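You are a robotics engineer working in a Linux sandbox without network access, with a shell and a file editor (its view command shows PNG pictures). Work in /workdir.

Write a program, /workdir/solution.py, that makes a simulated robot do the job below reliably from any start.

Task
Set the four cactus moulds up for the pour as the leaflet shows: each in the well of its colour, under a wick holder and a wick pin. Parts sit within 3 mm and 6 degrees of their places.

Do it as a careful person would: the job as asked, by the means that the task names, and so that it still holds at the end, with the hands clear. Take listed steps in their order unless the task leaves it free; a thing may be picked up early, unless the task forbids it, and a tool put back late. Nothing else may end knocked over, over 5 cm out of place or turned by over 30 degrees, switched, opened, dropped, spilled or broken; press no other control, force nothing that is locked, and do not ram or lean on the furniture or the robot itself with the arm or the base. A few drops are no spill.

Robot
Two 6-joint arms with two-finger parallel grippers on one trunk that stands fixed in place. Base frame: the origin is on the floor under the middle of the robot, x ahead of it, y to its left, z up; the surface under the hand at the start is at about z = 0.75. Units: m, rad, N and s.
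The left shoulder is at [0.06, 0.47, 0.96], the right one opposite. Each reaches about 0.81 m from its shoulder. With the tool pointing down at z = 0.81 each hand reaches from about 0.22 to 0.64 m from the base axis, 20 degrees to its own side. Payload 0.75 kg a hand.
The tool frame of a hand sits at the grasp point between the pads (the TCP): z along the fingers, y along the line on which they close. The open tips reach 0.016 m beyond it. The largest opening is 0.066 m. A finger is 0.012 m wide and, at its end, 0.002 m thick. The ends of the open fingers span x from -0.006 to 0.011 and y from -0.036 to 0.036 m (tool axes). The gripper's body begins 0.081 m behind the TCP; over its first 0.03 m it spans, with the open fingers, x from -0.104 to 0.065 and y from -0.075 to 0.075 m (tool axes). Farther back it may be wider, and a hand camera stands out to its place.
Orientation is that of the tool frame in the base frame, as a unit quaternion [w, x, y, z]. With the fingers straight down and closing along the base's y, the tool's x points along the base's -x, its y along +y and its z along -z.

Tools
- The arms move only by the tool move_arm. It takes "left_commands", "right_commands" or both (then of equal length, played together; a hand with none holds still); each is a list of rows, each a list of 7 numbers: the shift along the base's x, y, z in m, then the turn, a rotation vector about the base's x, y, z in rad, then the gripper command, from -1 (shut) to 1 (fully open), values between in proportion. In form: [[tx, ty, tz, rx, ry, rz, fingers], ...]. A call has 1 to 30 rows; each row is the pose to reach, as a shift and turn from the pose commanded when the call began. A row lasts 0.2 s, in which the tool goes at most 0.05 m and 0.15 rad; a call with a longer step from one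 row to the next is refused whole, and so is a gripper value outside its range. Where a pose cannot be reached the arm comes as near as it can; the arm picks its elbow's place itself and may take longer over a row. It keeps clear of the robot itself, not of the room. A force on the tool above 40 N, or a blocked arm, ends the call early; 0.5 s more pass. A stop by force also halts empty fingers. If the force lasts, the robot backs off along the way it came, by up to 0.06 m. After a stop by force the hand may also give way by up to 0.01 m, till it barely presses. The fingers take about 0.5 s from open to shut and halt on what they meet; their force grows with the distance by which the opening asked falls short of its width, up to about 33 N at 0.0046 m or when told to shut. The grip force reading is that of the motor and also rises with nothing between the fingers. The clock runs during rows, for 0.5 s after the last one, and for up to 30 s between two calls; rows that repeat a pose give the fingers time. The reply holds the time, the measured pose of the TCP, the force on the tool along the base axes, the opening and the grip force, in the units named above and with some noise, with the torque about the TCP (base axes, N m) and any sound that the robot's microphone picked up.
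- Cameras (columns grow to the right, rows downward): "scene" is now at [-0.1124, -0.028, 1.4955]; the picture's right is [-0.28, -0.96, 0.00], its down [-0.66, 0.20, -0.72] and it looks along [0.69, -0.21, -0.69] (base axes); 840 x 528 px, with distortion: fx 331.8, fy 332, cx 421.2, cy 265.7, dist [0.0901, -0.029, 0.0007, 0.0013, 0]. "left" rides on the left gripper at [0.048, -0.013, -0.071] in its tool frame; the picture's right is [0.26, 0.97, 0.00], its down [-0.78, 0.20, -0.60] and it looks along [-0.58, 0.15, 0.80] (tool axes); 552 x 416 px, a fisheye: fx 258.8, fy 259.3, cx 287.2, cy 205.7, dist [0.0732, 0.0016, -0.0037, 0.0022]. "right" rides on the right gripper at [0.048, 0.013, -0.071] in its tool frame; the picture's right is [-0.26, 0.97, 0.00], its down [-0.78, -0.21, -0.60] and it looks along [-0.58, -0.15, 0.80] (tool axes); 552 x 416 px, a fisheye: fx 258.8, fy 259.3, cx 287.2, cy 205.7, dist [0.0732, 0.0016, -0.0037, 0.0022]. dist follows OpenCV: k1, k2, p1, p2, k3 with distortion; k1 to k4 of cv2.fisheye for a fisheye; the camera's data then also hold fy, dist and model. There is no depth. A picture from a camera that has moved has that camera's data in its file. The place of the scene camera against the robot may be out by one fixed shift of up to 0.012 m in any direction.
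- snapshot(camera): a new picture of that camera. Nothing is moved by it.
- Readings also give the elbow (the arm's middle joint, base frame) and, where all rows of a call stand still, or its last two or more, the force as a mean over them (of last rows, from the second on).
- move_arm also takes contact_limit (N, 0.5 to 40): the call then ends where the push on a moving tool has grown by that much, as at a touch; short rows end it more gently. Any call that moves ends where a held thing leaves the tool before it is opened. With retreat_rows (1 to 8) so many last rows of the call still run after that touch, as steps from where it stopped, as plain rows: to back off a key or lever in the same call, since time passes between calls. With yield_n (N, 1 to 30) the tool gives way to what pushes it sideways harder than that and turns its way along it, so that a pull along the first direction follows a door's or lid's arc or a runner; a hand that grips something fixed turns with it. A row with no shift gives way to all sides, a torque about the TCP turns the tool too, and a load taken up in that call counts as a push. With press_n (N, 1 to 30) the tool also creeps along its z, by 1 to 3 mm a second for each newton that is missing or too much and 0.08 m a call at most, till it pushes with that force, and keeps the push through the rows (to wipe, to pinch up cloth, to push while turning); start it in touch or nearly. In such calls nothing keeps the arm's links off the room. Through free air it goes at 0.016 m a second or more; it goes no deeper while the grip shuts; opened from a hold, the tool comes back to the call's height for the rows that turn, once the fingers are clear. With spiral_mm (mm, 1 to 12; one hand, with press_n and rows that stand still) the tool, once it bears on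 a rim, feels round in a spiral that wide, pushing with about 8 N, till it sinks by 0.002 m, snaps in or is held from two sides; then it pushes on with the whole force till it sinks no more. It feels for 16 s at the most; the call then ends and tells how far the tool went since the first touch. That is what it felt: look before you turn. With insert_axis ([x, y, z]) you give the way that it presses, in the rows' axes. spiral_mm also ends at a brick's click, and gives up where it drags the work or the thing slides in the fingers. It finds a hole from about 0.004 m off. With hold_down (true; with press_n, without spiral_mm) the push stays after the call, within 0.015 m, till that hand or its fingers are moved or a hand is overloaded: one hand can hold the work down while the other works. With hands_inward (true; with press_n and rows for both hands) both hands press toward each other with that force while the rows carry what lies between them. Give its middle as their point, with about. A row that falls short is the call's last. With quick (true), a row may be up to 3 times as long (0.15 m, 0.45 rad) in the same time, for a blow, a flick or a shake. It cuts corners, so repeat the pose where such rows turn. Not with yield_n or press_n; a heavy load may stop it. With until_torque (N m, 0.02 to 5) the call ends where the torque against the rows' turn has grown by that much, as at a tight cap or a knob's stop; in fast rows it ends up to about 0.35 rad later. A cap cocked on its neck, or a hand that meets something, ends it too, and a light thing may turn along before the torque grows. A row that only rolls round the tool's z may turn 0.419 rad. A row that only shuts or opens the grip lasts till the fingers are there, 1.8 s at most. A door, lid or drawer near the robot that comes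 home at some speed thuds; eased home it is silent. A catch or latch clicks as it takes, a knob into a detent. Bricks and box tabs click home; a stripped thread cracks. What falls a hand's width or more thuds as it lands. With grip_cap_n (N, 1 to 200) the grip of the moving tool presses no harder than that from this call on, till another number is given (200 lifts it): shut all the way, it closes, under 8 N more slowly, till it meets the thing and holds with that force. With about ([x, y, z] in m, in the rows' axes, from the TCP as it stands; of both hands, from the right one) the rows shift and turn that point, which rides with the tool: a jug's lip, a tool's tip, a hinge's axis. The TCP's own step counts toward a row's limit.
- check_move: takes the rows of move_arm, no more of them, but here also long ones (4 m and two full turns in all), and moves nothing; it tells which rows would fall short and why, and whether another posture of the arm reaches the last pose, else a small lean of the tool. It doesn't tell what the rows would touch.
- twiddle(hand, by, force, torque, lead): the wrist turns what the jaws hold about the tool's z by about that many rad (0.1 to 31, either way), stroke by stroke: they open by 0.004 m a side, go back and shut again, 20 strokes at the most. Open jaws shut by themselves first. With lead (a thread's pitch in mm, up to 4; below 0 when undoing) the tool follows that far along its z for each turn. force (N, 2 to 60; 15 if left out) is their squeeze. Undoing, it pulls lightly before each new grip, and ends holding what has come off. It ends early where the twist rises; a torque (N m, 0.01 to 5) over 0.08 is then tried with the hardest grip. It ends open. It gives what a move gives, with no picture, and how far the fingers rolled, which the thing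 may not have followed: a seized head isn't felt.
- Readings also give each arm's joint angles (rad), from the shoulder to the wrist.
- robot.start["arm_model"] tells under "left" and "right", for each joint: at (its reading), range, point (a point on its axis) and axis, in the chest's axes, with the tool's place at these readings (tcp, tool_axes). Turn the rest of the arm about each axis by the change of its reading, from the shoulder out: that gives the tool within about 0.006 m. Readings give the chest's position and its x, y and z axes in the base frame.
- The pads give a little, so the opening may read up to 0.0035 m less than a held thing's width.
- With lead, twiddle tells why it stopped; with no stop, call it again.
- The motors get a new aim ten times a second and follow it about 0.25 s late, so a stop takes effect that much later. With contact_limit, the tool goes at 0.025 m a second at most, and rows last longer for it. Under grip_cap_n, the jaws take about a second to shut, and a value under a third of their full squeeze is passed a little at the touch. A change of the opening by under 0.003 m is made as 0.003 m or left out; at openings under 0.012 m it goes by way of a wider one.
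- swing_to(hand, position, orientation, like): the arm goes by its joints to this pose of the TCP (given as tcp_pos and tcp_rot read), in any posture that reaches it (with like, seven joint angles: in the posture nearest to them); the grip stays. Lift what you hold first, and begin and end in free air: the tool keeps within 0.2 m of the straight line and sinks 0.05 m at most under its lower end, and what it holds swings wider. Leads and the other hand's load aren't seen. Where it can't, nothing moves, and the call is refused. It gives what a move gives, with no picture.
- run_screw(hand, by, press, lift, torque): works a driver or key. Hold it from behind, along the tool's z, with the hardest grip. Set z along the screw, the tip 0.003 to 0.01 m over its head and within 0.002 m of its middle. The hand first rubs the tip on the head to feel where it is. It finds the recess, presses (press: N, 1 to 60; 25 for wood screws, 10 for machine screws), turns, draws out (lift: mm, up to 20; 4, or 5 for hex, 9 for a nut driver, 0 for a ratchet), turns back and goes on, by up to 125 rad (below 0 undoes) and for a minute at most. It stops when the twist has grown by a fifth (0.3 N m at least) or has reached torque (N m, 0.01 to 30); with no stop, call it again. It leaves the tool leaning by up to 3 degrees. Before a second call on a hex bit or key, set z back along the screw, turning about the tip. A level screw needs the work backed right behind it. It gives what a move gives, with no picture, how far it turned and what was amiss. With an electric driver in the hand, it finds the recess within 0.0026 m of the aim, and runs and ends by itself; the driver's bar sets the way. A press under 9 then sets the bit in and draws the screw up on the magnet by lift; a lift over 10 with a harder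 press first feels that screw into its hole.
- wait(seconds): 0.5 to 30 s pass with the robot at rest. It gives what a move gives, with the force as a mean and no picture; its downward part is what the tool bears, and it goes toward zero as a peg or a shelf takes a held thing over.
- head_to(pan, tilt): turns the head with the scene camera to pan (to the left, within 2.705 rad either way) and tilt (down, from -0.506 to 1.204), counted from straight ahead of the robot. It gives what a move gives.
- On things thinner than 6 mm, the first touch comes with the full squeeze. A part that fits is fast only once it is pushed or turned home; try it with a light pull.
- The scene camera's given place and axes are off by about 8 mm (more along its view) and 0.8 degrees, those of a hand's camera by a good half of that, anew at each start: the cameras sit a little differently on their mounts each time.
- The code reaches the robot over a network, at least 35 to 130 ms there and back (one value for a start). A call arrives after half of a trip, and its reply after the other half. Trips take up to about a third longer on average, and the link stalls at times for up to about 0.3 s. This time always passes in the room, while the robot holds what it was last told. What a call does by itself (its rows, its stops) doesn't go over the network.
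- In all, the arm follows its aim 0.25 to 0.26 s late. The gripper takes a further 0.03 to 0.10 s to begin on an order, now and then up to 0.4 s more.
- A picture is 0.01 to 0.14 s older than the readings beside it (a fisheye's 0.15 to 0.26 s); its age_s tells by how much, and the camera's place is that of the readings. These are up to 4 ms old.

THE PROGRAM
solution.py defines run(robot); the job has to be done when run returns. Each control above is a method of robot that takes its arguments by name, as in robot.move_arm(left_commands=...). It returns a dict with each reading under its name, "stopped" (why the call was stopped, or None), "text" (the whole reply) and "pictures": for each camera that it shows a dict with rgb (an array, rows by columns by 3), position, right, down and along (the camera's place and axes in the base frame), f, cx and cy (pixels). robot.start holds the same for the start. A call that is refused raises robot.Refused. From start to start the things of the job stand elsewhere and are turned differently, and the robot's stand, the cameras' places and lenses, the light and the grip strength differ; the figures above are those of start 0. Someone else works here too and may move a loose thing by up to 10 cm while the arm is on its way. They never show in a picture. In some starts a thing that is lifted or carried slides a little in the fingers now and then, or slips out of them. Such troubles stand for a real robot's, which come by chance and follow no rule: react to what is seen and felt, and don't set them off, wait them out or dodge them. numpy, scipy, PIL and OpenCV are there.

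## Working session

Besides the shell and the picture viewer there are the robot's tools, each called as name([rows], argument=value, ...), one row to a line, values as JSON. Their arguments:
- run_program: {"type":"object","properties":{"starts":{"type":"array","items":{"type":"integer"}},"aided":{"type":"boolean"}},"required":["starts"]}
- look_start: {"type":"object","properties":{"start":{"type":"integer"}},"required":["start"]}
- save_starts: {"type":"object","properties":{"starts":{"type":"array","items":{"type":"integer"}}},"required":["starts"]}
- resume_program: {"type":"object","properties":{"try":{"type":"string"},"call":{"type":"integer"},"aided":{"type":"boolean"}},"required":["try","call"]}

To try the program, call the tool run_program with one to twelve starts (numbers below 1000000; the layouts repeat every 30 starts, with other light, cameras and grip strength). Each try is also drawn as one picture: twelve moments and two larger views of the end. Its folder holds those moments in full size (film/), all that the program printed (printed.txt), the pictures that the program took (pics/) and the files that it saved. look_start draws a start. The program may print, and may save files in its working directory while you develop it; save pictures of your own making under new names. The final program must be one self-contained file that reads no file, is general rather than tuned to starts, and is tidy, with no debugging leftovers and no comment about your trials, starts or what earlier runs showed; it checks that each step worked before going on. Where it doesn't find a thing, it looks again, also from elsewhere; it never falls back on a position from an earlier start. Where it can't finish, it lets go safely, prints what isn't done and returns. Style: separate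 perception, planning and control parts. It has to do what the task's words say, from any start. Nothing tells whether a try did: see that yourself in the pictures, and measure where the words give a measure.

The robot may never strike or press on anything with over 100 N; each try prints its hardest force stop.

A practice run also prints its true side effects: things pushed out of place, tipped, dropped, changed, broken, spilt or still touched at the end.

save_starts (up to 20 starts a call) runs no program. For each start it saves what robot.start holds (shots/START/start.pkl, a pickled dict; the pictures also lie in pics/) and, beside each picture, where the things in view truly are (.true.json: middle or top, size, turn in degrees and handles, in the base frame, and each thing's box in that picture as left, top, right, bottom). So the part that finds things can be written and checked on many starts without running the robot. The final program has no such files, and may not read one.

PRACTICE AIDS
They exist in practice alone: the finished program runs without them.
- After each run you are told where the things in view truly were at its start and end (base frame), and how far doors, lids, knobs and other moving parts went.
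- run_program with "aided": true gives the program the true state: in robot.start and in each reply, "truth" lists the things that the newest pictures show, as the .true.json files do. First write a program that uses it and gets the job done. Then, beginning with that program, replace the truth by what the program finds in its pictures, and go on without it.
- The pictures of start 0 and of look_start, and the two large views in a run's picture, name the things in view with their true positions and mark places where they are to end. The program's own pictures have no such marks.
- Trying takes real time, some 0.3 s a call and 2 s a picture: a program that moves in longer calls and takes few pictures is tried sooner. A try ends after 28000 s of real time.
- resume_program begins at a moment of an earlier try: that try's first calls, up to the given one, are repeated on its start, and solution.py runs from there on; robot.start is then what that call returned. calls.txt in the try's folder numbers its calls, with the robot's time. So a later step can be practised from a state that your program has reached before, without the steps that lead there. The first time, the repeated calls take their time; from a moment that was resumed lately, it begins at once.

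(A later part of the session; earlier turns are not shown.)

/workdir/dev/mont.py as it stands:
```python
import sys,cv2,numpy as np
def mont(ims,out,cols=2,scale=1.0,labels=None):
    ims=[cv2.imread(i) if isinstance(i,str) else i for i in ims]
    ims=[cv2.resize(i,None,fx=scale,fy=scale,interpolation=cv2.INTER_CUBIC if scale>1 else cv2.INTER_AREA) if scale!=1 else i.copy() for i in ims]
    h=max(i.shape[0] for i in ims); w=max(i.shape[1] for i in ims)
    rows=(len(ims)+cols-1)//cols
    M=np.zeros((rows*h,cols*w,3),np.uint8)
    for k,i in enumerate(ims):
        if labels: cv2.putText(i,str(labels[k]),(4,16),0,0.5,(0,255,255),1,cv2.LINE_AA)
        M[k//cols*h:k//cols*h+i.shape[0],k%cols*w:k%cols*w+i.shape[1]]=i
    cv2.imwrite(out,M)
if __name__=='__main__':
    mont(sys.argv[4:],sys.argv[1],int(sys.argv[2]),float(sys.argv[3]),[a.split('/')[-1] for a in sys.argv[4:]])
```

```bash
cd /workdir; cat src/35_eyes.py src/40_kinematics.py src/45_planning.py
```

```text
class Calibration:
    """Takes an arm's readings to the true poses of its tool and camera.

    A Kalman filter learns from every picture an offset of each joint, a shift of the whole arm,
    and a small slack of the tool that holds only near the present posture.
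    """
    OFFSETS, SHIFT, SLACK = np.array([20, 25, 30, 55, 40, 55]) * 1e-3, np.array([15, 15, 6]) * MM, spread(0.25, 0.9)

    def __init__(self, kinematics, mount):
        self.kinematics, self.mount = kinematics, mount
        self.state = np.zeros(15)
        self.doubt = block_diag(np.diag(self.OFFSETS ** 2), np.diag(self.SHIFT ** 2), self.SLACK)

    def model(self, joints):
        """The tool's true pose, and how it changes with the state."""
        T, jacobian = self.kinematics.forward(joints + self.state[:6])
        slope = np.hstack([jacobian, np.vstack([np.zeros((3, 3)), T[:3, :3].T]), np.eye(6)])
        return nudged(shifted(T, self.state[6:9]), self.state[9:]), slope

    def tool(self, joints):
        return self.model(joints)[0]

    def tool_doubt(self, joints):
        slope = self.model(joints)[1]
        return slope @ self.doubt @ slope.T

    def camera(self, joints):
        return self.tool(joints) @ self.mount, reframed(self.tool_doubt(joints), inverse(self.mount))

    def nominal(self, tools):
        return pose(None, -self.state[6:9]) @ tools @ inverse(nudged(np.eye(4), self.state[9:]))

    def postures(self, tools):
        joints, stretch = self.kinematics.postures(self.nominal(tools))
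        return joints - self.state[:6], stretch

    def joints(self, tool, near):
        """The readings at which the tool truly has this pose, or None."""
        joints = self.kinematics.solve(self.nominal(tool), near + self.state[:6])
        return None if joints is None else joints - self.state[:6]

    def moved(self, change):
        keep = np.r_[np.ones(9), np.full(6, np.exp(-np.linalg.norm(change) / 0.5))]
        self.state *= keep
        self.doubt *= np.outer(keep, keep)
        self.loosen((1 - keep[-1] ** 2) * self.SLACK + spread(0.03, 0.12))

    def loosen(self, doubt):
        self.doubt[9:, 9:] += doubt

    def learn(self, joints, camera, doubt):
        """Takes in the camera's pose and covariance after a fit that had this filter as its prior."""
        for _ in range(3):
            tool, slope = self.model(joints)
            gain = self.doubt @ slope.T @ np.linalg.inv(slope @ self.doubt @ slope.T)
            self.state += gain @ change_between(tool, camera @ inverse(self.mount))
        self.doubt -= gain @ (slope @ self.doubt @ slope.T - reframed(doubt, self.mount)) @ gain.T
        self.loosen(spread(0.05, 0.15))


# a picture, the camera's pose, what rides before that camera, and the share of each body's edges that matched
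Sight = namedtuple("Sight", "view camera riders shares")


class Eyes:
    """Takes pictures, and keeps the scene, the arms' calibrations and the held part's pose true to them."""

    def __init__(self, robot, scene):
        self.robot, self.scene = robot, scene

    def picture(self, camera):
        return View(self.robot.snapshot(camera=camera)["pictures"][camera])

    def find_mount(self, arm, view):
        """Finds how the camera sits on the hand, from where the fingers show.  Tells whether it could."""
        result = locate_camera(view, arm.calibration.mount, spread(0.35, 4), [Body(Fingers(arm.width), np.eye(4))])
        if share_matched(result.bodies) < 0.6:
            return False
        arm.calibration.mount = result.camera
        return True

    def look(self, arm, view=None):
        """A look with a hand's camera; None if the picture doesn't show where that camera is."""
        view = view or self.picture(arm.side)
        calibration, bodies = arm.calibration, self.scene.placed()
        fingers = Body(Fingers(arm.width), inverse(calibration.mount))
        riders = [fingers] + carried([arm.load] if arm.load else [], fingers.at)
        camera, doubt = calibration.camera(arm.joints)
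        result = fit(view, camera, doubt, bodies, riders)
        if share_matched(result.bodies) < 0.68 and sum(one.sought for one in result.bodies) > 60:
            extra = spread(0.7, 3)
            wide = locate_camera(view, camera, doubt + extra, bodies, riders)
            if share_matched(wide.bodies) > share_matched(result.bodies) + 0.05:
                calibration.loosen(reframed(extra, calibration.mount))
                result = fit(view, camera, doubt + extra, bodies, riders, {"camera": wide.camera}, (2.5, 1.5, 1.5))
        if share_matched(result.bodies) < 0.45 and sum(one.sought for one in result.bodies) > 60:
            return None
        calibration.learn(arm.joints, result.camera, result.doubt)
        shares = {}
        for body, one in zip(bodies, result.bodies):
            if one.sought >= 12:
                shares[body] = one.matched / one.sought
                if body.doubt is not None and shares[body] > 0.5:
                    body.at, body.doubt = one.at, one.doubt + level_doubt(one.at, [0.01, 0.01, 0.2], [0.3, 0.3, 0.01])
        if arm.load:
            shares[arm.load] = self.follow_load(arm, view, result.camera, fingers)
        return Sight(view, result.camera, riders, shares)

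    def follow_load(self, arm, view, camera, fingers):
        """Measures how the held part sits between the fingers, and gives the share of its edges that matched.

        It counts as having slid only where that fits the picture clearly better.
        """
        load, mount = arm.load, arm.calibration.mount
        shape, seen = load.shape, load.bias @ load.at
        blockers = [fingers] + carried(self.scene.placed(), inverse(camera))
        pinch = inverse(load.at) @ pose(None, Fingers.TIP - Z * 5 * MM)
        steady = load.doubt + reframed(spread([0.1, 0.3, 0.1], [0.15, 0.05, 0.15]), pinch)
        result = fit(view, mount, None, [Body(shape, seen, steady)], blockers, None, (3, 2, 1.5, 1.5)).bodies[0]
        loose = steady + reframed(spread([0.1, 10, 0.1], [4, 0.05, 4]), pinch)
        if isinstance(shape, Mould):
            loose += spread([1, 1, 6], [0.5, 0.5, 0])
        slid = locate_body(view, mount, Body(shape, seen, loose), blockers)
        if isinstance(shape, Pin) and slid.score > result.score + 2:
            slid = locate_swung(view, mount, Body(shape, slid.at), pose(inverse(slid.at)[:3, :3], shape.middle), blockers)
        if slid.score > result.score + 2 + 0.04 * result.sought:
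            result = slid
        if share_matched([result]) > 0.45:
            load.at, load.doubt = inverse(load.bias) @ result.at, result.doubt
        return share_matched([result])

    def gauge_load(self, arm, resting):
        """Learns the bias of the last look at a held part that still has the height and tilt of this resting pose.

        One picture tells a part's distance and tilt less exactly than its support does.
        """
        load, tool = arm.load, arm.tool
        seen, eye = tool @ load.at, transform(tool, arm.calibration.mount[:3, 3])
        ray = transform(seen, load.shape.middle) - eye
        middle = eye + ray * (transform(resting, load.shape.middle) - eye)[2] / ray[2]
        R = turn(np.cross(seen[:3, 2], resting[:3, 2])) @ seen[:3, :3]
        if np.linalg.norm(middle - eye - ray) < 4 * MM and angle_between(seen[:3, 2], resting[:3, 2]) < 3 * DEG:
            at = inverse(tool) @ pose(R, middle - R @ load.shape.middle)
            load.at, load.bias = at, load.at @ inverse(at)


# ============================================================================ planning

class Kinematics:
    """One arm's chain of six joints, from the robot's own model of it."""
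    USED = [0, 1, 3, 4, 5, 6]           # the third of the seven joint readings is a dummy

    def __init__(self, model, chest):
        self.home, self.limits = np.array(model["at"])[self.USED], np.array(model["range"])[self.USED]
        self.points = transform(chest, np.array(model["point"])[self.USED])
        self.axes = unit(np.array(model["axis"])[self.USED]) @ chest[:3, :3].T
        self.tool = chest @ pose(Rotation.from_matrix(np.array(model["tool_axes"]).T).as_matrix(), model["tcp"])
        self.shoulder, elbow, wrist = self.points[[1, 2, 4]]
        self.upper, self.fore = np.linalg.norm(elbow - self.shoulder), np.linalg.norm(wrist - elbow)
        self.wrist = transform(inverse(self.tool), wrist)
        forearm = unit(wrist - elbow)
        self.signs = np.sign([self.axes[0] @ Z, 1, 1, self.axes[3] @ forearm, 1, self.axes[5] @ self.tool[:3, 2]])
        self.zero = self.home - self.signs * self.angles(self.tool[None])[0][0]

    def forward(self, joints):
        """The tool's pose, and how it changes with each joint."""
        T, points, axes = np.eye(4), np.empty((6, 3)), np.empty((6, 3))
        for k in range(6):
            points[k], axes[k] = T[:3, :3] @ self.points[k] + T[:3, 3], T[:3, :3] @ self.axes[k]
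            R = turn(self.axes[k] * (joints[k] - self.home[k]))
            T = T @ pose(R, self.points[k] - R @ self.points[k])
        T = T @ self.tool
        return T, np.vstack([(axes @ T[:3, :3]).T, (np.cross(axes, T[:3, 3] - points) @ T[:3, :3]).T])

    def solve(self, target, near):
        """The joints near these that give the target pose, or None."""
        joints = np.array(near, float)
        for _ in range(40):
            T, jacobian = self.forward(joints)
            error = change_between(T, target)
            if np.abs(error).max() < 2e-6:
                return joints
            step = np.linalg.solve(jacobian.T @ jacobian + 1e-7 * np.eye(6), jacobian.T @ error)
            joints += step * min(1, 0.3 / np.abs(step).max())
        return None

    def angles(self, tools):
        """The angles of an ideal arm, elbow up, for many tool poses, and the distance from shoulder to wrist."""
        way = tools[:, :3, :3] @ self.wrist + tools[:, :3, 3] - self.shoulder
        reach = np.linalg.norm(way, axis=1)
        cosine = (reach ** 2 - self.upper ** 2 - self.fore ** 2) / (2 * self.upper * self.fore)
        bend = np.arccos(np.clip(cosine, -1, 1))
        waist = np.arctan2(way[:, 1], way[:, 0])
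        pitch = -np.arcsin(way[:, 2] / reach) - np.arctan2(self.fore * np.sin(bend), self.upper + self.fore * np.cos(bend))
        forearm = Rotation.from_euler("ZY", np.stack([waist, pitch + bend], 1)).as_matrix()
        hand = forearm.transpose(0, 2, 1) @ tools[:, :3, :3] @ np.array([Z, Y, -X]).T
        wrist = [np.arctan2(hand[:, 1, 0], -hand[:, 2, 0]), np.arccos(np.clip(hand[:, 0, 0], -1, 1)),
                 np.arctan2(hand[:, 0, 1], hand[:, 0, 2])]
        return np.stack([waist, pitch, bend] + wrist, 1), reach

    def postures(self, tools):
        """Rough joints for many tool poses, and the share of the arm's length that each needs."""
        angles, reach = self.angles(tools)
        return self.zero + self.signs * angles, reach / (self.upper + self.fore)

    def levers(self, joints):
        """How far the upper arm, the forearm and the hand each stand out sideways, as a share of their length."""
        _, pitch, bend, roll, nod, _ = (joints - self.zero) * self.signs
        return np.array([np.cos(pitch), np.cos(pitch + bend),
                         np.cos(pitch + bend) * np.cos(nod) - np.sin(pitch + bend) * np.sin(nod) * np.cos(roll)])


DOWN = np.diag([-1.0, 1.0, -1.0])
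HAND = np.vstack([filled(box_corners((-19.5 * MM, 0), 84.5 * MM, 75 * MM, -81 * MM, -81 * MM), (15, 13, 1)),
                  filled(box_corners((-19.5 * MM, 0), 84.5 * MM, 75 * MM, -171 * MM, -81 * MM), (2, 13, 7)),
                  filled(box_corners((48 * MM, 0), 12 * MM, 25 * MM, -85 * MM, -68 * MM), (2, 5, 2))])
TRUNK = [box_corners((0, 0), 0.19, 0.62, TABLE, 0.835)] + [box_corners((0.06, y), 0.11, 0.11, TABLE, 1.0) for y in (-0.47, 0.47)]
CLUTTER = [box_corners((0.42, 0), 0.275, 0.9, 0, 0.1), box_corners((0.55, 0), 0.2, 0.9, 0, 0.5)]    # behind the board

# pinch: height of the grasp on the part; sinks: how far the fingertips may pass it; entry: height over its seat at
# which it first meets it; gap: height over its seat at which it is let go; play: how well it has to be lined up
Handling = namedtuple("Handling", "pinch sinks grip entry gap play")
HANDLING = {Mould: Handling(30 * MM, (9 * MM,), 12, 14.4 * MM, 0.7 * MM, 0.6 * MM),
            Holder: Handling(2.5 * MM, (5.3 * MM, 1.8 * MM), 15, 11 * MM, 2 * MM, 0.9 * MM),
            Pin: Handling(52 * MM, (5.5 * MM,), 15, 44 * MM, 2 * MM, 1.0 * MM)}
APPROACH_ROOM, RELEASE_ROOM = 15 * MM, 7 * MM       # how much wider than the part the fingers open


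def room(scene, but=None):
    """The relief of all that a hand has to keep clear of."""
    return Relief(pieces_of(scene.placed(but)) + TRUNK + [transform(scene.board.at, piece) for piece in CLUTTER])


def lift_needed(relief, tools, width, margin=0.0, load=None):
    """How far each tool pose has to rise for the hand, and what it holds, to be clear by margin."""
    depths = [relief.depth(tools, Fingers(width).skin(), 2 * MM + margin), relief.depth(tools, HAND, 8 * MM + margin) + 5 * MM]
    if load:
        depths.append(relief.depth(tools, np.vstack(pieces_of([load])), 2 * MM + margin))
    return np.max(depths, 0) + margin


def strain(arm, tools, relief, width):
    """How awkward each tool pose is for this arm; infinite where it is out of reach or not clear."""
    joints, stretch = arm.calibration.postures(tools)
    raised = arm.calibration.postures(pose(None, Z * 0.09) @ tools)[1]
    limits = arm.calibration.kinematics.limits
    possible = np.all((joints > limits[:, 0] + 0.15) & (joints < limits[:, 1] - 0.15), 1) & (np.maximum(stretch, raised) < 0.975)
    possible &= (joints[:, 2] < 2.7) & (np.abs(joints[:, 3]) < 1.7) & (joints[:, 4] > 0.3) & (tools[:, 2, 2] < -0.5)
    if possible.any():
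        possible[possible] = lift_needed(relief, tools[possible], width) <= 0
    lean = np.arctan2(-tools[:, 2, 0], -tools[:, 2, 2])
    cost = ((lean - 8 * DEG) / (25 * DEG)) ** 2 + (joints[:, 3] / 1.2) ** 2 + (joints[:, 5] / 4) ** 2
    cost += (np.maximum(stretch - 0.88, 0) / 0.08) ** 2 + (np.maximum(0.7 - joints[:, 4], 0) / 0.4) ** 2
    return np.where(possible, cost, np.inf)


def upright(at):
    return at[2, 2] > np.cos(25 * DEG)


def turns(shape, at):
    """Turns about its own axis that a part at this pose may as well be thought to have."""
    if abs(at[2, 2]) > 0.7 or isinstance(shape, Holder):
        return np.array([spin(2 * np.pi * k / shape.SYMMETRY) for k in range(shape.SYMMETRY)])
    level = np.arctan2(at[2, 1], at[2, 0])
    return np.array([spin(level), spin(level + np.pi)])


def holds(shape, fallen):
    """Tool poses in the part's frame, and a cost for each.  The tool leans about the line on which it closes."""
    handling, poses, costs = HANDLING[type(shape)], [], []
    for lean in (np.arange(-180, 180, 7.5) if fallen else np.array([0, 8, 16, 24, 30, 35, 40])) * DEG:
        for rank, sink in enumerate(handling.sinks):
            R, depth = turn(-Y * lean) @ DOWN, sink
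            if isinstance(shape, Holder):
                depth = (sink - Fingers.TIP_HALF_WIDTH * abs(np.sin(lean))) / np.cos(lean)
            elif isinstance(shape, Pin):
                depth = sink - 2.5 * MM * abs(np.sin(2 * lean))
            if depth > -1 * MM and (abs(lean) < 41 * DEG or not isinstance(shape, Holder)):
                poses.append(pose(R, Z * handling.pinch - R @ (Fingers.TIP - Z * depth)))
                costs.append(0.7 * rank)
    return np.array(poses), np.array(costs)


def free_places(scene, shape, relief, ways):
    """Poses on the board, well clear of other things, at which a part can be put down for a while."""
    spots = flat_grid(scene.board.at, np.array(Board.HALF) - 50 * MM, 32 * MM)
    places = np.array([shifted(rest, spot) for way in ways for rest in way[::max(1, len(way) // 8)] for spot in spots])
    points = np.vstack(shape.pieces)
    clear = relief.depth(places, points, 22 * MM) < 1 * MM
    inside = np.abs(transform(inverse(scene.board.at), points @ places[:, :3, :3].transpose(0, 2, 1) + places[:, None, :3, 3]))
    return places[clear & np.all(inside[..., :2] < np.array(Board.HALF) - 15 * MM, (1, 2))]


# grasp: the tool's pose in the part's frame; stop: where to put the part down for another grasp, or None
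Leg = namedtuple("Leg", "arm grasp stop")


def plan_leg(scene, arms, part, goal):
    """The first leg of the easiest way to bring a part to the goal pose, or None."""
    shape, relief, fallen = part.shape, room(scene, part), not upright(part.at)
    grasps, grasp_costs = holds(shape, fallen)
    gap = pose(None, Z * HANDLING[type(shape)].gap)

    def rated(at, width):
        """Per arm and hold: the strain of the best turn of a part at this pose, and that turn."""
        options = turns(shape, at)
        tools = (at @ options[:, None] @ grasps).reshape(-1, 4, 4)
        costs = np.array([strain(arm, tools, relief, width).reshape(len(options), -1) for arm in arms])
        return costs.min(1) + grasp_costs, options[costs.argmin(1)]

    wide = min(shape.WIDTH + APPROACH_ROOM, Fingers.WIDEST)
    first, options = rated(part.at, wide)
    stops, costs = [None], [rated(gap @ goal, shape.WIDTH + RELEASE_ROOM)[0]]
    if (first + costs[0]).min() > 4.5:
        ways = rests(shape)[isinstance(shape, Pin):2 if fallen else 1]
        for stop in free_places(scene, shape, relief, ways) if ways else []:
            detour = sum(np.linalg.norm(stop[:3, 3] - end[:3, 3]) for end in (part.at, goal))
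            stops.append(stop)
            costs.append(rated(stop, wide)[0] + 1.5 + detour)
    costs = np.array(costs)
    between = (costs[:, None] + costs).min((2, 3))
    onward = np.r_[0, between[1:, 0]]
    onward = np.minimum(onward, (between + onward).min(1))
    total = first + costs + onward[:, None, None]
    stop, arm, hold = np.unravel_index(total.argmin(), total.shape)
    return Leg(arms[arm], options[arm, hold] @ grasps[hold], stops[stop]) if np.isfinite(total.min()) else None


def plan_placing(scene, arm, places):
    """The place, and the turn of the held part there, that suit the hold the arm has; or None."""
    shape, relief = arm.load.shape, room(scene)
    options = [(at, option) for at in places for option in turns(shape, at)]
    gap = pose(None, Z * (HANDLING[type(shape)].gap + 2 * MM))
    tools = np.array([gap @ at @ option @ inverse(arm.load.at) for at, option in options]).reshape(-1, 4, 4)
    costs = strain(arm, tools, relief, shape.WIDTH + RELEASE_ROOM)
    return options[costs.argmin()] if np.isfinite(costs).any() else None


def plan_view(scene, arm, point, distance):
    """A tool pose from which the hand's camera sees this point well, and its strain."""
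    aim = arm.calibration.mount[:3, 3] + distance * unit(np.array([-0.25, 0, 1]))
    rotations = [turn(Z * angle * DEG) @ turn(-Y * lean * DEG) @ DOWN for angle in range(-90, 91, 15) for lean in range(0, 50, 8)]
    tools = np.array([pose(R, point - R @ aim) for R in rotations])
    costs = strain(arm, pose(None, -Z * 0.04) @ tools, room(scene), Fingers.WIDEST)
    return tools[costs.argmin()], costs.min()


def plan_route(scene, arm, goal):
    """Three runs of tool poses to the goal: straight up, across over everything, and straight down."""
    calibration, start = arm.calibration, arm.tool
    end = calibration.postures(goal[None])[0][0]
    shares = np.linspace(0, 1, 41)
    tools = np.array([pose(calibration.tool(arm.joints + share * (end - arm.joints))[:3, :3],
                           start[:3, 3] + share * (goal - start)[:3, 3]) for share in shares])
    margin = 14 * MM + 1.5 * np.sqrt(np.linalg.eigvalsh(calibration.tool_doubt(end)[3:, 3:])[-1])
    lift = lift_needed(room(scene), tools, arm.width, margin, arm.load)
    height = np.max(tools[:, 2, 3] + lift, where=lift > 0, initial=0)
    tools[:, 2, 3] = np.linspace(max(start[2, 3], height), max(goal[2, 3], height), len(tools))
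    return [tools[0]], list(tools), [goal]
```

```bash
cd /workdir; cat src/50_control.py src/60_job.py; cat dev/hook.py dev/x2.py
```

```text
# ============================================================================= control

class Mishap(Exception):
    """A step didn't go as it should."""


class Load(Body):
    """A held part, at its pose in the tool frame.  bias takes that pose to the one at which it fits a picture best."""

    def __init__(self, part, at, width):
        shape = part.shape.squeezed(at[1, :3], width + 1 * MM) if isinstance(part.shape, Mould) else part.shape
        super().__init__(shape, at, spread(0.7, 0.7) if isinstance(shape, Pin) else spread([1.5, 1.5, 4], 1.5))
        self.part, self.bias = part, np.eye(4)


class Softness:
    """How far an arm's joints come to rest from their commands.

    Each joint sags under the arm's weight and stops short by its friction, against the way it last went.
    A Kalman filter corrects both from where each free move ends.
    """
    SAG = np.array([[0, 0, 0], [21, 9, 1], [0, 7, 2], [0, 0, 0], [0, 0, 6], [0, 0, 0]]) * 1e-3     # per lever
    FRICTION, FRICTION_PER_SAG = np.array([2.7, 4, 4, 3, 3, 3.5]) * 1e-3, 0.45
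    DOUBT = np.array([1, 4, 3, 2, 2, 1, 0.7, 2, 2, 1, 1.5, 1.5]) * 1e-3
    SCATTER = spread(0.2, 0.6)

    def __init__(self, kinematics):
        self.kinematics = kinematics
        self.way = np.zeros(6)
        self.correction, self.doubt = np.zeros(12), np.diag(self.DOUBT ** 2)

    def moved(self, change):
        self.way += (np.sign(change) - self.way) * (1 - np.exp(-np.abs(change) / 3e-3))
        self.doubt += np.diag(self.DOUBT ** 2) * np.linalg.norm(change[:3]) * np.repeat([0.5, 0.2], 6)

    def command(self, joints):
        """The command that brings the arm to rest at these joints."""
        sag = self.SAG @ self.kinematics.levers(joints)
        friction = self.FRICTION + self.FRICTION_PER_SAG * np.abs(sag) + self.correction[6:]
        return joints - sag - self.correction[:6] + friction * self.way

    def learn(self, asked, reached):
        slope = np.hstack([np.eye(6), -np.diag(self.way)])
        to_joints = np.linalg.pinv(self.kinematics.forward(reached)[1], 1e-3)
        noise = to_joints @ self.SCATTER @ to_joints.T + np.diag((0.7e-3 + self.FRICTION * (1 - self.way ** 2)) ** 2)
        self.doubt += np.diag(self.DOUBT ** 2) * 0.01
        gain = self.doubt @ slope.T @ np.linalg.inv(slope @ self.doubt @ slope.T + noise)
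        self.correction += gain @ np.clip(reached - asked, -0.03, 0.03)
        self.doubt -= gain @ slope @ self.doubt


class Arm:
    """Drives one soft arm so that its tool truly comes to the pose asked."""
    ROW = {False: (25 * MM, 0.08), True: (4 * MM, 0.03)}    # the longest row of a brisk and of a gentle move

    def __init__(self, robot, side):
        self.robot, self.side = robot, side
        start = robot.start
        self.kinematics = Kinematics(start["arm_model"][side], pose(np.array(start["chest axes"]).T, start["chest position"]))
        self.aim = self.read_pose(start)
        self.calibration = Calibration(self.kinematics, inverse(self.aim) @ View(start["pictures"][side]).read)
        self.softness = Softness(self.kinematics)
        self.joints, self.fingers, self.load = self.kinematics.home, 1.0, None
        self.take(start)

    @property
    def tool(self):
        return self.calibration.tool(self.joints)

    def read_pose(self, reply):
        w, x, y, z = reply[self.side + "_tcp_rot"]
        return pose(Rotation.from_quat([x, y, z, w]).as_matrix(), reply[self.side + "_tcp_pos"])

    def take(self, reply):
        rough = np.array(reply[self.side + "_joint angles"])[Kinematics.USED]
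        joints = self.kinematics.solve(self.read_pose(reply), rough)
        joints = rough if joints is None else joints
        self.calibration.moved(joints - self.joints)
        self.joints, self.width = joints, reply[self.side + "_gripper_width"]

    def send(self, aims, **options):
        """Plays commanded poses, a row each."""
        for first in range(0, len(aims), 30):
            some = aims[first:first + 30]
            rows = [[*(T - self.aim)[:3, 3], *turn_vector(T[:3, :3] @ self.aim[:3, :3].T), self.fingers] for T in some]
            reply = self.robot.move_arm(**{self.side + "_commands": np.array(rows).tolist()}, **options)
            self.take(reply)
            self.aim = some[-1]
            if reply["stopped"]:
                self.aim = self.read_pose(reply)
                raise Mishap(f"the {self.side} arm stopped: {reply['stopped']}")

    def follow(self, tools, gently=False, free=True):
        """Takes the tool through these true poses.  free: it is not expected to touch anything."""
        tools = [self.tool] + list(tools)
        changes = np.array([change_between(A, B) for A, B in zip(tools, tools[1:])])
        step, angle = self.ROW[gently]
        lengths = np.maximum(np.linalg.norm(changes[:, 3:], axis=1) / step, np.linalg.norm(changes[:, :3], axis=1) / angle) + 1e-6
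        ends = np.cumsum(lengths)
        count = int(1.25 * ends[-1]) + 2
        joints, aims = self.joints, []
        for share in np.arange(1, count + 1) / count:
            done = ends[-1] * (share - 0.6 * np.sin(2 * np.pi * share) / (2 * np.pi))
            k = min(np.searchsorted(ends, done), len(ends) - 1)
            before, joints = joints, self.calibration.joints(nudged(tools[k], changes[k] * (1 + (done - ends[k]) / lengths[k])), joints)
            if joints is None:
                raise Mishap(f"a pose is out of the {self.side} arm's reach")
            self.softness.moved(joints - before)
            aims.append(self.kinematics.forward(self.softness.command(joints))[0])
        self.send(self.evened(aims) + aims[-1:] * 2, **({"contact_limit": 30} if gently else {}))
        if free:
            self.softness.learn(joints, self.joints)

    def evened(self, aims):
        """These commanded poses, with more put in where a step would be too long for a row."""
        rows = []
        for A, B in zip([self.aim] + aims, aims):
            change = change_between(A, B)
            count = int(max(np.linalg.norm(change[3:]) / 0.045, np.linalg.norm(change[:3]) / 0.135)) + 1
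            rows += [nudged(A, change * (k + 1) / count) for k in range(count)]
        return rows

    def move(self, tool, gently=False, free=True):
        self.follow([tool], gently, free)

    def open(self, width):
        self.fingers = float(np.clip(2 * width / Fingers.WIDEST - 1, -1, 1))
        self.send([self.aim] * 3)

    def shut(self, force):
        self.fingers = -1.0
        self.send([self.aim] * 6, grip_cap_n=force)

    def swing(self, aim):
        """Swings through free air to a pose as the robot reads it; this also makes the commanded pose known."""
        x, y, z, w = Rotation.from_matrix(aim[:3, :3]).as_quat()
        self.take(self.robot.swing_to(hand=self.side, position=aim[:3, 3].tolist(), orientation=[w, x, y, z]))
        self.aim = aim


# ============================================================================= the job

Seat = namedtuple("Seat", "kind colour")
SEATS = ([Seat(Mould, colour) for colour in COLOURS]
         + [Seat(kind, colour) for kind in (Holder, Pin) for colour in COLOURS[::-1]])


def misfit(shape, at, goal):
    """How far a part at this pose is from the goal pose: sideways at its worst hole or tip, upward, and in tilt."""
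    points = np.array([[x, 0, 0] for x, _ in getattr(shape, "HOLES", [(0, 0)])], float)
    offsets = min((transform(at, points * sign) - transform(goal, points) for sign in (1, -1)), key=np.linalg.norm)
    return np.linalg.norm(offsets[:, :2], axis=1).max(), offsets[:, 2].mean(), angle_between(at[:3, 2], goal[:3, 2])


class Job:
    def __init__(self, robot):
        self.robot, self.scene = robot, Scene()
        self.eyes = Eyes(robot, self.scene)
        self.arms = [Arm(robot, side) for side in ("left", "right")]
        self.busy = None

    # ---- where things belong

    def seat_pose(self, seat):
        well = self.scene.stand.at @ pose(None, Y * Stand.WELL_Y[seat.colour])
        if seat.kind is Mould:
            return shifted(well, Z * Stand.WELL_FLOOR)
        if seat.kind is Holder:
            return shifted(well, Z * Stand.POST_TOP)
        holder = self.occupant(Seat(Holder, seat.colour))
        middle = well[:2, 3] if holder is None else holder.at[:2, 3]
        return pose(well[:3, :3], [*middle, well[2, 3] + Stand.POST_TOP + Holder.HEIGHT - Pin.SHAFT])

    def suited(self, seat):
        return [part for part in self.scene.parts if isinstance(part.shape, seat.kind)
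                and (seat.kind is not Mould or part.shape.colour == seat.colour)]

    def occupant(self, seat):
        goal = self.seat_pose(seat)
        for part in self.suited(seat):
            if part.at is not None:
                sideways, upward, tilt = misfit(part.shape, part.at, goal)
                if sideways < 2.8 * MM and abs(upward) < 2.2 * MM and tilt < 5.5 * DEG:
                    return part
        return None

    # ---- getting about

    def park_pose(self, arm):
        return pose(DOWN, [0.3, np.copysign(0.52, arm.kinematics.shoulder[1]), 1.03])

    def use(self, arm):
        """Makes room for this arm."""
        if self.busy not in (None, arm):
            self.park(self.busy)
        self.busy = arm

    def park(self, arm):
        self.travel(arm, self.park_pose(arm))
        arm.swing(self.park_pose(arm))
        self.busy = None

    def travel(self, arm, goal):
        for run in plan_route(self.scene, arm, goal):
            if len(run) > 1 or np.linalg.norm((run[0] - arm.tool)[:3, 3]) > 4 * MM:
                arm.follow(run)

    def look(self, arm):
        sight = self.eyes.look(arm) or self.eyes.look(arm)
        if sight is None:
            raise Mishap(f"the {arm.side} camera doesn't show the kit where it should be")
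        return sight

    # ---- getting ready

    def prepare(self):
        for arm in self.arms:
            arm.swing(self.park_pose(arm))
        self.robot.head_to(pan=-0.15, tilt=0.95)
        view = self.eyes.picture("scene")
        camera = self.scene.find_stand(view)
        for part in self.scene.parts:
            self.scene.find(part, view, camera, fallen=False)
        for arm in self.arms[::-1]:
            self.calibrate(arm)

    def calibrate(self, arm):
        self.use(arm)
        side = np.sign(arm.kinematics.shoulder[1])
        for x, y in ((-0.06, 0.16), (-0.1, 0.1), (-0.03, 0.22)):
            tool, cost = plan_view(self.scene, arm, transform(self.scene.stand.at, [x, side * y, 0.02]), 0.22)
            self.travel(arm, tool)
            view = self.eyes.picture(arm.side)
            if self.eyes.find_mount(arm, view) and self.eyes.look(arm, view):
                return
        raise Mishap("no calibration")

    # ---- one leg

    def confirm(self, arm, part):
        sight = self.look(arm)
        if sight.shares.get(part, 0) < 0.5:
            part.at = None
            self.scene.find(part, sight.view, sight.camera, sight.riders)
            raise Mishap("a part isn't where it was")

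    def pick(self, arm, part, grasp):
        shape = part.shape
        self.travel(arm, shifted(part.at @ grasp, Z * 45 * MM))
        arm.open(shape.WIDTH + APPROACH_ROOM)
        self.confirm(arm, part)
        arm.move(shifted(part.at @ grasp, Z * 17 * MM))
        self.confirm(arm, part)
        for _ in range(3):
            arm.move(part.at @ grasp, gently=True)
            self.look(arm)
            error = change_between(arm.tool, part.at @ grasp)
            if np.abs(error[3:]).max() < 1.3 * MM:
                break
            arm.move(shifted(part.at @ grasp, Z * 8 * MM))
        arm.shut(HANDLING[type(shape)].grip)
        if abs(arm.width - shape.WIDTH) > 5 * MM:
            raise Mishap("the grasp missed")
        at = inverse(arm.tool) @ part.at
        at[1, 3] -= transform(at, Z * HANDLING[type(shape)].pinch)[1]
        arm.load, resting, part.at = Load(part, at, arm.width), part.at, None
        if not isinstance(shape, Pin) and self.look(arm).shares[arm.load] > 0.55:
            self.eyes.gauge_load(arm, resting)
        arm.move(shifted(arm.tool, Z * (HANDLING[type(shape)].entry + 12 * MM)), gently=True, free=False)
        self.look(arm)

    def place(self, arm, where, option, entry):
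        load = arm.load
        shape, handling = load.shape, HANDLING[type(load.shape)]

        def tool_at(height):
            return shifted(where() @ option, Z * height) @ inverse(load.at)

        def error():
            return misfit(shape, arm.tool @ load.at, where())

        self.travel(arm, tool_at(entry + 22 * MM))
        for attempt in range(8):
            self.look(arm)
            arm.move(tool_at(entry + 9 * MM), gently=True)
            self.look(arm)
            if entry:
                arm.move(tool_at(entry + 2.5 * MM), gently=True)
                self.look(arm)
            if not entry or error()[0] < handling.play * (1 + 0.1 * attempt):
                engaged = max(entry - 9 * MM, handling.gap)
                arm.move(tool_at(engaged), gently=True, free=False)
                self.look(arm)
                if error()[1] < engaged + 3 * MM and error()[2] < 3 * DEG:
                    break
            arm.move(shifted(arm.tool, Z * (entry + 16 * MM - error()[1])), gently=True, free=False)
        else:
            raise Mishap("a part doesn't go in")
        if engaged > handling.gap:
            arm.move(tool_at(handling.gap), gently=True, free=False)
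            self.look(arm)
        arm.open(shape.WIDTH + RELEASE_ROOM)
        part, arm.load = load.part, None
        part.at, part.doubt = where() @ option, spread([1, 1, 3], [1.5, 1.5, 1])
        arm.move(shifted(arm.tool, Z * 30 * MM), gently=True)
        self.confirm(arm, part)

    def advance(self, seat):
        """Brings a part one leg nearer to this seat."""
        goal = self.seat_pose(seat)
        taken = [self.occupant(other) for other in SEATS]
        loose = [part for part in self.suited(seat) if part not in taken and part.at is not None]
        part = min(loose, key=lambda part: np.linalg.norm((part.at - goal)[:3, 3]))
        leg = plan_leg(self.scene, self.arms, part, goal)
        self.use(leg.arm)
        self.pick(leg.arm, part, leg.grasp)
        _, option = plan_placing(self.scene, leg.arm, [goal if leg.stop is None else leg.stop])
        if leg.stop is None:
            self.place(leg.arm, lambda: self.seat_pose(seat), option, HANDLING[seat.kind].entry)
        else:
            self.place(leg.arm, lambda: leg.stop, option, 0)

    def work(self):
        self.prepare()
        for seat in SEATS:
            for _ in range(4):
                if self.occupant(seat) is None:
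                    self.advance(seat)
        self.park(self.busy)


def run(robot):
    Job(robot).work()


# ---- development hook
import pickle, time, traceback
_LOG = []
_run = run


class _Spy:
    def __init__(self, robot):
        self._robot, self.start, self.Refused, self.n, self.truth = robot, robot.start, robot.Refused, 0, None

    def __getattr__(self, name):
        f = getattr(self._robot, name)

        def call(**kw):
            r = f(**kw)
            self.n += 1
            e = {k: v for k, v in r.items() if k not in ("pictures", "arm_model")}
            if name == "snapshot":
                e["pic"] = {k: v for k, v in r["pictures"][kw["camera"]].items() if k != "rgb"}
            _LOG.append(dict(ev="call", n=self.n, name=name, kw=kw, reply=e))
            return r
        return call


def _state(b):
    return None if b is None else (None if b.at is None else b.at.copy(), None if b.doubt is None else b.doubt.copy())


def _wrap(cls, name, before=None, after=None):
    f = getattr(cls, name)

    def g(self, *a, **k):
        e = dict(ev=name, n0=_SPY.n)
        if before:
            e.update(before(self, *a, **k))
        _LOG.append(e)
        t = time.process_time()
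        try:
            r = f(self, *a, **k)
        except Exception as x:
            e["error"] = repr(x)
            raise
        finally:
            e["n"], e["cpu"] = _SPY.n, time.process_time() - t
        if after:
            e.update(after(self, r, *a, **k))
        return r
    setattr(cls, name, g)


def _all(scene):
    return [scene.board, scene.stand] + scene.parts


def _pre_look(self, arm, *a, **k):
    c = arm.calibration
    return dict(side=arm.side, joints=arm.joints.copy(), width=arm.width, mount=c.mount.copy(), prior=c.camera(arm.joints), bodies0=[_state(b) for b in _all(self.scene)],
                load0=_state(arm.load), squash=arm.load and getattr(arm.load.shape, 'points', None), held=_all(self.scene).index(arm.load.part) if arm.load else None)


def _post_look(self, r, arm, *a, **k):
    B = _all(self.scene)
    return dict(camera=r and r.camera, tool=arm.tool, bodies=[_state(b) for b in B], load=_state(arm.load), cal=arm.calibration.state.copy(),
                shares=r and {(B.index(b) if b in B else "load"): s for b, s in r.shares.items()})


_wrap(Eyes, "look", _pre_look, _post_look)
_wrap(Arm, "follow", lambda s, tools, gently=False, free=True: dict(side=s.side, start=s.tool, target=list(tools)[-1], gently=gently, free=free, q0=s.joints.copy()),
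      lambda s, r, *a, **k: dict(tool=s.tool, aim=s.aim.copy(), corr=s.softness.correction.copy(), drag=s.softness.way.copy(), q=s.joints.copy()))
_wrap(Job, "pick", lambda s, arm, part, grasp: dict(side=arm.side, part=_all(s.scene).index(part), at=part.at.copy(), grasp=grasp))
_wrap(Job, "place", lambda s, arm, where, *a, **k: dict(side=arm.side, goal=where()))
_wrap(Job, "advance", lambda s, seat: dict(seat=(seat.kind.__name__, seat.colour)))
_wrap(Scene, "find", lambda s, part, *a, **k: dict(part=_all(s).index(part)), lambda s, r, part, *a, **k: dict(found=r, at=_state(part)))
_wrap(Eyes, "find_mount", None, lambda s, r, arm, view: dict(ok=r, mount=arm.calibration.mount))
_mishap_init = Mishap.__init__


def _noted(self, *a):
    _LOG.append(dict(ev="mishap", n=_SPY.n, text=a[0]))
    _mishap_init(self, *a)


Mishap.__init__ = _noted


def run(robot):
    global _SPY
    _SPY = _Spy(robot)
    _LOG.append(dict(ev="start", truth=robot.start.get("truth"), model=robot.start["arm_model"]))
    t = time.process_time()
    try:
        _run(_SPY)
    except Exception:
        print(traceback.format_exc()[-300:])
    print("calls", _SPY.n, "cpu %.0f" % (time.process_time() - t), "mishaps", [(e["n"], e["text"][:60]) for e in _LOG if e["ev"] == "mishap"])
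    pickle.dump(_LOG, open("log.pkl", "wb"))

_place = Job.place
def _probe(self, arm, where, option, entry):
    load = arm.load
    def tool_at(height, off):
        return shifted(where() @ option, Z * height + off) @ inverse(load.at)
    def state():
        T = inverse(where()) @ arm.tool @ load.at
        return "%5.1f %5.1f %5.1f tilt %5.1f %5.1f" % (*(T[:3, 3] * 1e3 ), *(T[:2, 2] / DEG))
    self.travel(arm, tool_at(entry + 22 * MM, 0))
    self.look(arm)
    sizes = {Mould: (1, 1.5, 2, 2.5), Holder: (1, 1.5, 2, 2.5), Pin: (1.5, 2.2, 3)}[type(load.shape)]
    for size in sizes:
        for way in (X, -X, Y, -Y):
            off = way * size * MM
            arm.move(tool_at(entry + 9 * MM, off), gently=True)
            arm.move(tool_at(entry + 3 * MM, off), gently=True)
            a = state()
            arm.move(tool_at(entry - 7 * MM, off), gently=True, free=False)
            self.look(arm)
            print(type(load.shape).__name__[0], off[:2] * 1e3, a[:11], "->", state(), "(%.1f)" % (entry * 1e3 - 7))
            arm.move(shifted(arm.tool, Z * 24 * MM), gently=True, free=False)
            self.look(arm)
    _place(self, arm, where, option, entry)
Job.place = _probe
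def _work(self):
    self.prepare()
    for kind in (Mould, Holder, Pin):
        self.advance(Seat(kind, "purple"))
    self.park(self.busy)
Job.work = _work
```

```bash
cd /workdir; cat runs/015_start28/printed.txt; cat dev/an.py; ls runs/015_start28 runs/015_start28/film; cat dev/lib.py dev/ed.py
```

```text
M [1. 0.]   2.1  -0.1 ->   2.1   0.6   7.2 tilt  -5.0  -1.8 (7.4)
M [-1. -0.]   0.0  -0.1 ->  -0.3  -0.3   7.3 tilt  -0.1   0.1 (7.4)
M [0. 1.]   0.0   0.9 ->   0.2   0.8   7.0 tilt  -0.3  -0.2 (7.4)
M [-0. -1.]   0.3  -1.0 ->  -0.8  -1.6   5.9 tilt   0.1   0.1 (7.4)
M [1.5 0. ]   3.1   0.2 ->   1.7   0.1   7.6 tilt  -3.9  -1.5 (7.4)
M [-1.5 -0. ]   0.3   0.3 ->  -1.8   0.2   7.7 tilt  -0.2  -0.3 (7.4)
M [0.  1.5]   0.7   2.3 ->  -0.1   1.3   7.7 tilt   0.3   0.2 (7.4)
M [-0.  -1.5]  -1.9  -2.8 ->  -0.2  -2.1   8.4 tilt   2.2   0.6 (7.4)
M [2. 0.]   2.8  -0.0 ->   2.3  -0.3  10.1 tilt   0.4   0.0 (7.4)
M [-2. -0.]  -3.1  -1.0 ->  -1.7  -0.1   8.0 tilt   0.1   0.0 (7.4)
M [0. 2.]   0.7   3.1 ->  -1.7   1.6   6.6 tilt   0.4   0.1 (7.4)
M [-0. -2.]   0.5  -2.9 ->   0.7  -2.3   7.2 tilt  -0.1  -0.0 (7.4)
M [2.5 0. ]   3.3   1.3 ->   2.4   0.9   8.8 tilt  -3.7  -2.6 (7.4)
M [-2.5 -0. ]  -2.4   0.0 ->  -3.0   0.6   8.6 tilt   2.8   1.2 (7.4)
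M [0.  2.5]  -0.0   2.8 ->  -0.4   2.7   9.2 tilt  -0.7  -0.5 (7.4)
M [-0.  -2.5]   0.4  -2.2 ->  -0.3  -2.4   7.8 tilt  -0.1  -0.1 (7.4)
H [1. 0.]   0.9   1.2 ->   0.0   1.7  12.6 tilt   4.5   0.2 (4.0)
H [-1. -0.]  -0.4   0.8 ->  -1.5   1.1  11.2 tilt   3.0   0.1 (4.0)
H [0. 1.]  -0.2   1.3 ->  -1.0   2.1   9.9 tilt   3.6   0.0 (4.0)
H [-0. -1.]  -0.3  -0.3 ->  -0.5   0.6   3.0 tilt   0.3  -0.2 (4.0)
H [1.5 0. ]   1.4   0.5 ->   1.1   0.1   5.2 tilt   0.0  -0.0 (4.0)
H [-1.5 -0. ]  -2.1   0.6 ->  -2.5   0.2  13.5 tilt  -2.6   0.1 (4.0)
H [0.  1.5]   1.0   1.6 ->   0.2   1.5  14.1 tilt  -2.3  -0.3 (4.0)
H [-0.  -1.5]   0.1  -1.2 ->   1.2   0.4  11.4 tilt  -0.7  -0.7 (4.0)
H [2. 0.]   1.4  -0.5 ->   2.3   0.8  10.7 tilt  -0.5  -0.2 (4.0)
H [-2. -0.]  -1.1   0.2 ->   1.7   1.0  10.3 tilt  -0.9  -0.6 (4.0)
H [0. 2.]  -0.1   2.4 ->   0.1   1.6  14.7 tilt  -3.9  -0.0 (4.0)
H [-0. -2.]   0.8  -0.3 ->   1.2   0.4  13.6 tilt  -0.9  -0.6 (4.0)
H [2.5 0. ]   2.3   0.3 ->   2.1   1.0  14.1 tilt  -0.9  -0.4 (4.0)
H [-2.5 -0. ]   0.2   0.4 ->  -0.0   1.1  14.1 tilt  -1.5  -0.5 (4.0)
H [0.  2.5]   1.1   1.8 ->   0.8   2.0  15.7 tilt  -1.0   0.2 (4.0)
H [-0.  -2.5]   1.0  -0.4 ->   0.4   0.3  14.7 tilt  -0.8  -0.0 (4.0)
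ion.py", line 1339, in send
    raise Mishap(f"the {self.side} arm stopped: {reply['stopped']}")
<run_path>.Mishap: the right arm stopped: stopped in row 7 (right hand): the force on the tool passed its limit at 42 N (the readings are from after the stop); the commanded pose is now the measured one

calls 271 cpu 26 mishaps [(271, 'the right arm stopped: stopped in row 7 (right hand): the fo')]
import os
exec(open('/workdir/dev/lib.py').read())
NAMES=['board','stand','Mpu','Mye','Mbl','Mpi','H0','H1','H2','H3','P0','P1','P2','P3']
def rundir(a): return sorted(glob.glob(f'/workdir/runs/{a}*'))[0]
def load(a):
    d=rundir(a); L=pickle.load(open(d+'/log.pkl','rb')); return d,L
def shapes():
    s=Scene(); return [b.shape for b in [s.board,s.stand]+s.parts]
SH=shapes()
def calls(L): return {e['n']:e for e in L if e['ev']=='call'}
def viewof(d,C,n):
    while C[n]['name']!='snapshot': n-=1
    c=C[n]; F=sorted((f for f in glob.glob(d+'/pics/*.png') if '/000_' not in f),key=lambda f:int(f.split('/')[-1].split('_')[0])); ns=[k for k in sorted(C) if C[k]['name']=='snapshot']; f=F[ns.index(n)-len(ns)]
    return View(dict(c['reply']['pic'],rgb=cv2.imread(f)[...,::-1]))
def heldshape(e):
    s=SH[e['held']]
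    return s.squeezed(e['load0'][0][1,:3],e['width']+.001) if isinstance(s,Mould) else s
def drawlook(d,C,e,scale=1.5):
    v=viewof(d,C,e['n']); cam=e['camera'] if e.get('camera') is not None else e['prior'][0]
    B=[Body(s,b[0]) for s,b in zip(SH,e['bodies']) if b[0] is not None]; tool=cam@inverse(e['mount'])
    if e['load']: B.append(Body(heldshape(e),tool@e['load'][0]))
    return overlay(v,cam,B,[Body(Fingers(e['width']),tool)],scale)
def f1(v): return '['+' '.join('%.1f'%x for x in np.ravel(v))+']'
def truthof(C,e,T):
    tr=C[e['n']]['reply'].get('truth')
    if not tr: return None
    S=[t for t in tr if t['name']=='mould stand'] or [t for c in C.values() for t in c['reply'].get('truth',[]) if t['name']=='mould stand']; S=np.array([*S[0]['centre'][:2],.759])
    sh=SH[e['held']]; m=transform(inverse(e['bodies'][1][0])@T,[0,0,sh.HEIGHT/2]); key={Mould:'cactus mould',Holder:'holder',Pin:'pin'}[type(sh)]
    c=[(np.linalg.norm(np.array(t['centre'])-S-m),k) for k,t in enumerate(tr) if t['name'].endswith(key)]
    if not c: return None
    t=tr[min(c)[1]]; return (m-(np.array(t['centre'])-S))*1e3,t['tilt']
def show(a,n0=0,n1=1e9):
    d,L=load(a); C=calls(L); goal=None
    for e in L:
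        n=e.get('n0',e.get('n',0))
        if e['ev']=='look' and e.get('bodies'): ST=e['bodies'][1][0]
        if e['ev']=='place': goal=inverse(ST)@e['goal']
        if not n0<=n<=n1: continue
        ev=e['ev']
        if ev=='follow':
            if 'tool' not in e: print(n,'follow',e.get('error')); continue
            r=C[e['n']]['reply']; h=e['side']
            print(e['n'],' mv',h[0],'g' if e['gently'] else ' ','F' if e['free'] else ' ',f1((e['target']-e['start'])[:3,3]*1e3),'err',f1((e['tool']-e['target'])[:3,3]*1e3),'%.1f°'%(np.linalg.norm(change_between(e['tool'],e['target'])[:3])/DEG),'w %.1f'%(r[h+'_gripper_width']*1e3),'F',f1(r[h+'_force']))
        elif ev=='look':
            if e.get('camera') is None: print(e['n'],'LOOK FAILED'); continue
            t0=e['prior'][0]@inverse(e['mount']); s=' '.join('%s:%d'%(k if k=='load' else NAMES[k],100*v) for k,v in e['shares'].items() if k in(0,1,'load') or v<0.6)
            x=''
            if e['load']:
                T=e['tool']@e['load'][0]; x='dload '+f1(change_between(e['load0'][0],e['load'][0])*SC)
                st=e['bodies'][1][0]; Tl=inverse(st)@T; x='dload '+f1(change_between(inverse(e['load0'][0]),inverse(e['load'][0]))*SC)
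                if goal is not None: x+=' togoal '+f1((Tl-goal)[:3,3]*1e3)+' tilt %.1f'%(angle_between(T[:3,2],Z)/DEG)
                tr=truthof(C,e,T)
                if tr: x+=' E'+f1(tr[0])+' t%d'%tr[1]
            print(e['n'],'look',f1((e['tool']-t0)[:3,3]*1e3),'%.1f°'%(np.linalg.norm(change_between(e['tool'],t0)[:3])/DEG),s,x)
        elif ev=='call':
            if e['name'] not in('move_arm','snapshot') or e['reply'].get('stopped'): print(n,e['name'],e['reply'].get('stopped'))
            elif 'grip_cap_n' in e['kw']: h='left' if 'left_commands' in e['kw'] else 'right'; print(n,'shut w %.1f f %.1f'%(e['reply'][h+'_gripper_width']*1e3,e['reply'][h+'_gripper_force']))
        elif ev=='mishap': print(n,'MISHAP',e['text'])
        elif ev=='advance': print('=====',e['seat']); goal=None
        elif ev=='pick': print('--- pick',NAMES[e['part']],e['side'],f1(e['at'][:3,3]*1e3),'lean %d'%(np.arccos(-(e['at']@e['grasp'])[2,2])/DEG))
        elif ev=='place': print('--- place',f1(goal[:3,3]*1e3))
        elif ev=='find' and n>6: print(n,'find',NAMES[e['part']],e.get('found'),e.get('found') and f1(e['at'][0][:3,3]*1e3)+f1(e['at'][0][:3,2]*10))
        elif ev=='find_mount': print(n,'mount',e['ok'],f1(e['mount'][:3,3]*1e3))
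def pics(a,ns,cols=2,scale=1.5,out='v/a.png',raw=False):
    d,L=load(a); C=calls(L); ims=[]
    for n in ns:
        e=[e for e in L if e['ev']=='look' and e['n']==n]
        ims.append(drawlook(d,C,e[0],scale) if e and not raw else dots(viewof(d,C,n),[],scale))
    mont(ims,'/workdir/'+out,cols,1,ns)
if __name__=='__main__':
    a=sys.argv
    if a[1]=='show': show(a[2],*map(int,a[3:]))
    if a[1] in('pics','raw'): pics(a[2],list(map(int,a[5:])),int(a[3]),float(a[4]),raw=a[1]=='raw')
runs/015_start28:
calls.txt
film
film.png
log.pkl
pics
printed.txt
solution.py

runs/015_start28/film:
00_0s.png
01_29s.png
02_56s.png
03_82s.png
04_107s.png
05_129s.png
06_167s.png
07_198s.png
08_247s.png
09_310s.png
10_366s.png
11_449s.png
import glob,pickle,sys,time,json
exec(''.join(open(f).read() for f in sorted(glob.glob('/workdir/src/*.py'))))
sys.path.insert(0,'/workdir/dev')
from mont import mont
np.set_printoptions(precision=2,suppress=True,linewidth=200)
def q2R(q): return Rotation.from_quat([q[1],q[2],q[3],q[0]]).as_matrix()
def dots(view,uv,scale=2,col=(0,255,0),im=None):
    if im is None: im=cv2.resize(view.rgb[...,::-1],None,fx=scale,fy=scale,interpolation=cv2.INTER_CUBIC)
    for u in np.asarray(uv).reshape(-1,2):
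        if np.all(np.abs(u)<5000): cv2.circle(im,(int(((u[0]+.5)*scale-.5)*8),int(((u[1]+.5)*scale-.5)*8)),7,col,-1,cv2.LINE_AA,3)
    return im
def overlay(view,camera,bodies,blockers=(),scale=1.6):
    im=dots(view,[],scale)
    for b in bodies:
        e=moved_edges(visible_edges(view,camera,b,list(bodies)+list(blockers)),inverse(camera)@b.at)
        if not len(e.point): continue
        px,n,_=edge_pixels(view,e); o,f=search_edges(view,px,n,e.step,1.5); g=f&(np.abs(o)<1)
        dots(view,px[g],scale,(0,255,0),im); dots(view,px[~g],scale,(0,0,255),im)
    return im
SC=np.array([57.296]*3+[1e3]*3)
def kit(S,d=True):
    S=np.array([S[0],S[1],0.759]); B=[Body(Stand(),pose(None,S)),Body(Board(),pose(None,S+[-0.06,0,0]))]
    B+=[Body(Holder(),pose(None,S+[0,-0.21-0.04*i,0.012])) for i in range(4)]
    B+=[Body(Pin(),pose(None,S+[-0.13,-0.17-0.05*i,0.003])) for i in range(4)]
    B+=[Body(Mould(c),pose(None,S+o),spread(0.01,[2,2,.01]) if d else None) for c,o in zip(COLOURS,([-.1,.217,0],[0,.217,0],[-.1,.305,0],[0,.305,0]))]
    return B
def sub(f,a,b):
    f='/workdir/src/'+[x for x in __import__('os').listdir('/workdir/src') if x.startswith(str(f))][0]
    s=open(f).read(); assert s.count(a)==1,(f,s.count(a),a); open(f,'w').write(s.replace(a,b))
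def between(f,a,z,b):
    f='/workdir/src/'+[x for x in __import__('os').listdir('/workdir/src') if x.startswith(str(f))][0]
    s=open(f).read(); assert s.count(a)==1,(f,s.count(a),a); i=s.index(a); j=s.index(z,i+1) if z else len(s); open(f,'w').write(s[:i]+b+s[j:])
```

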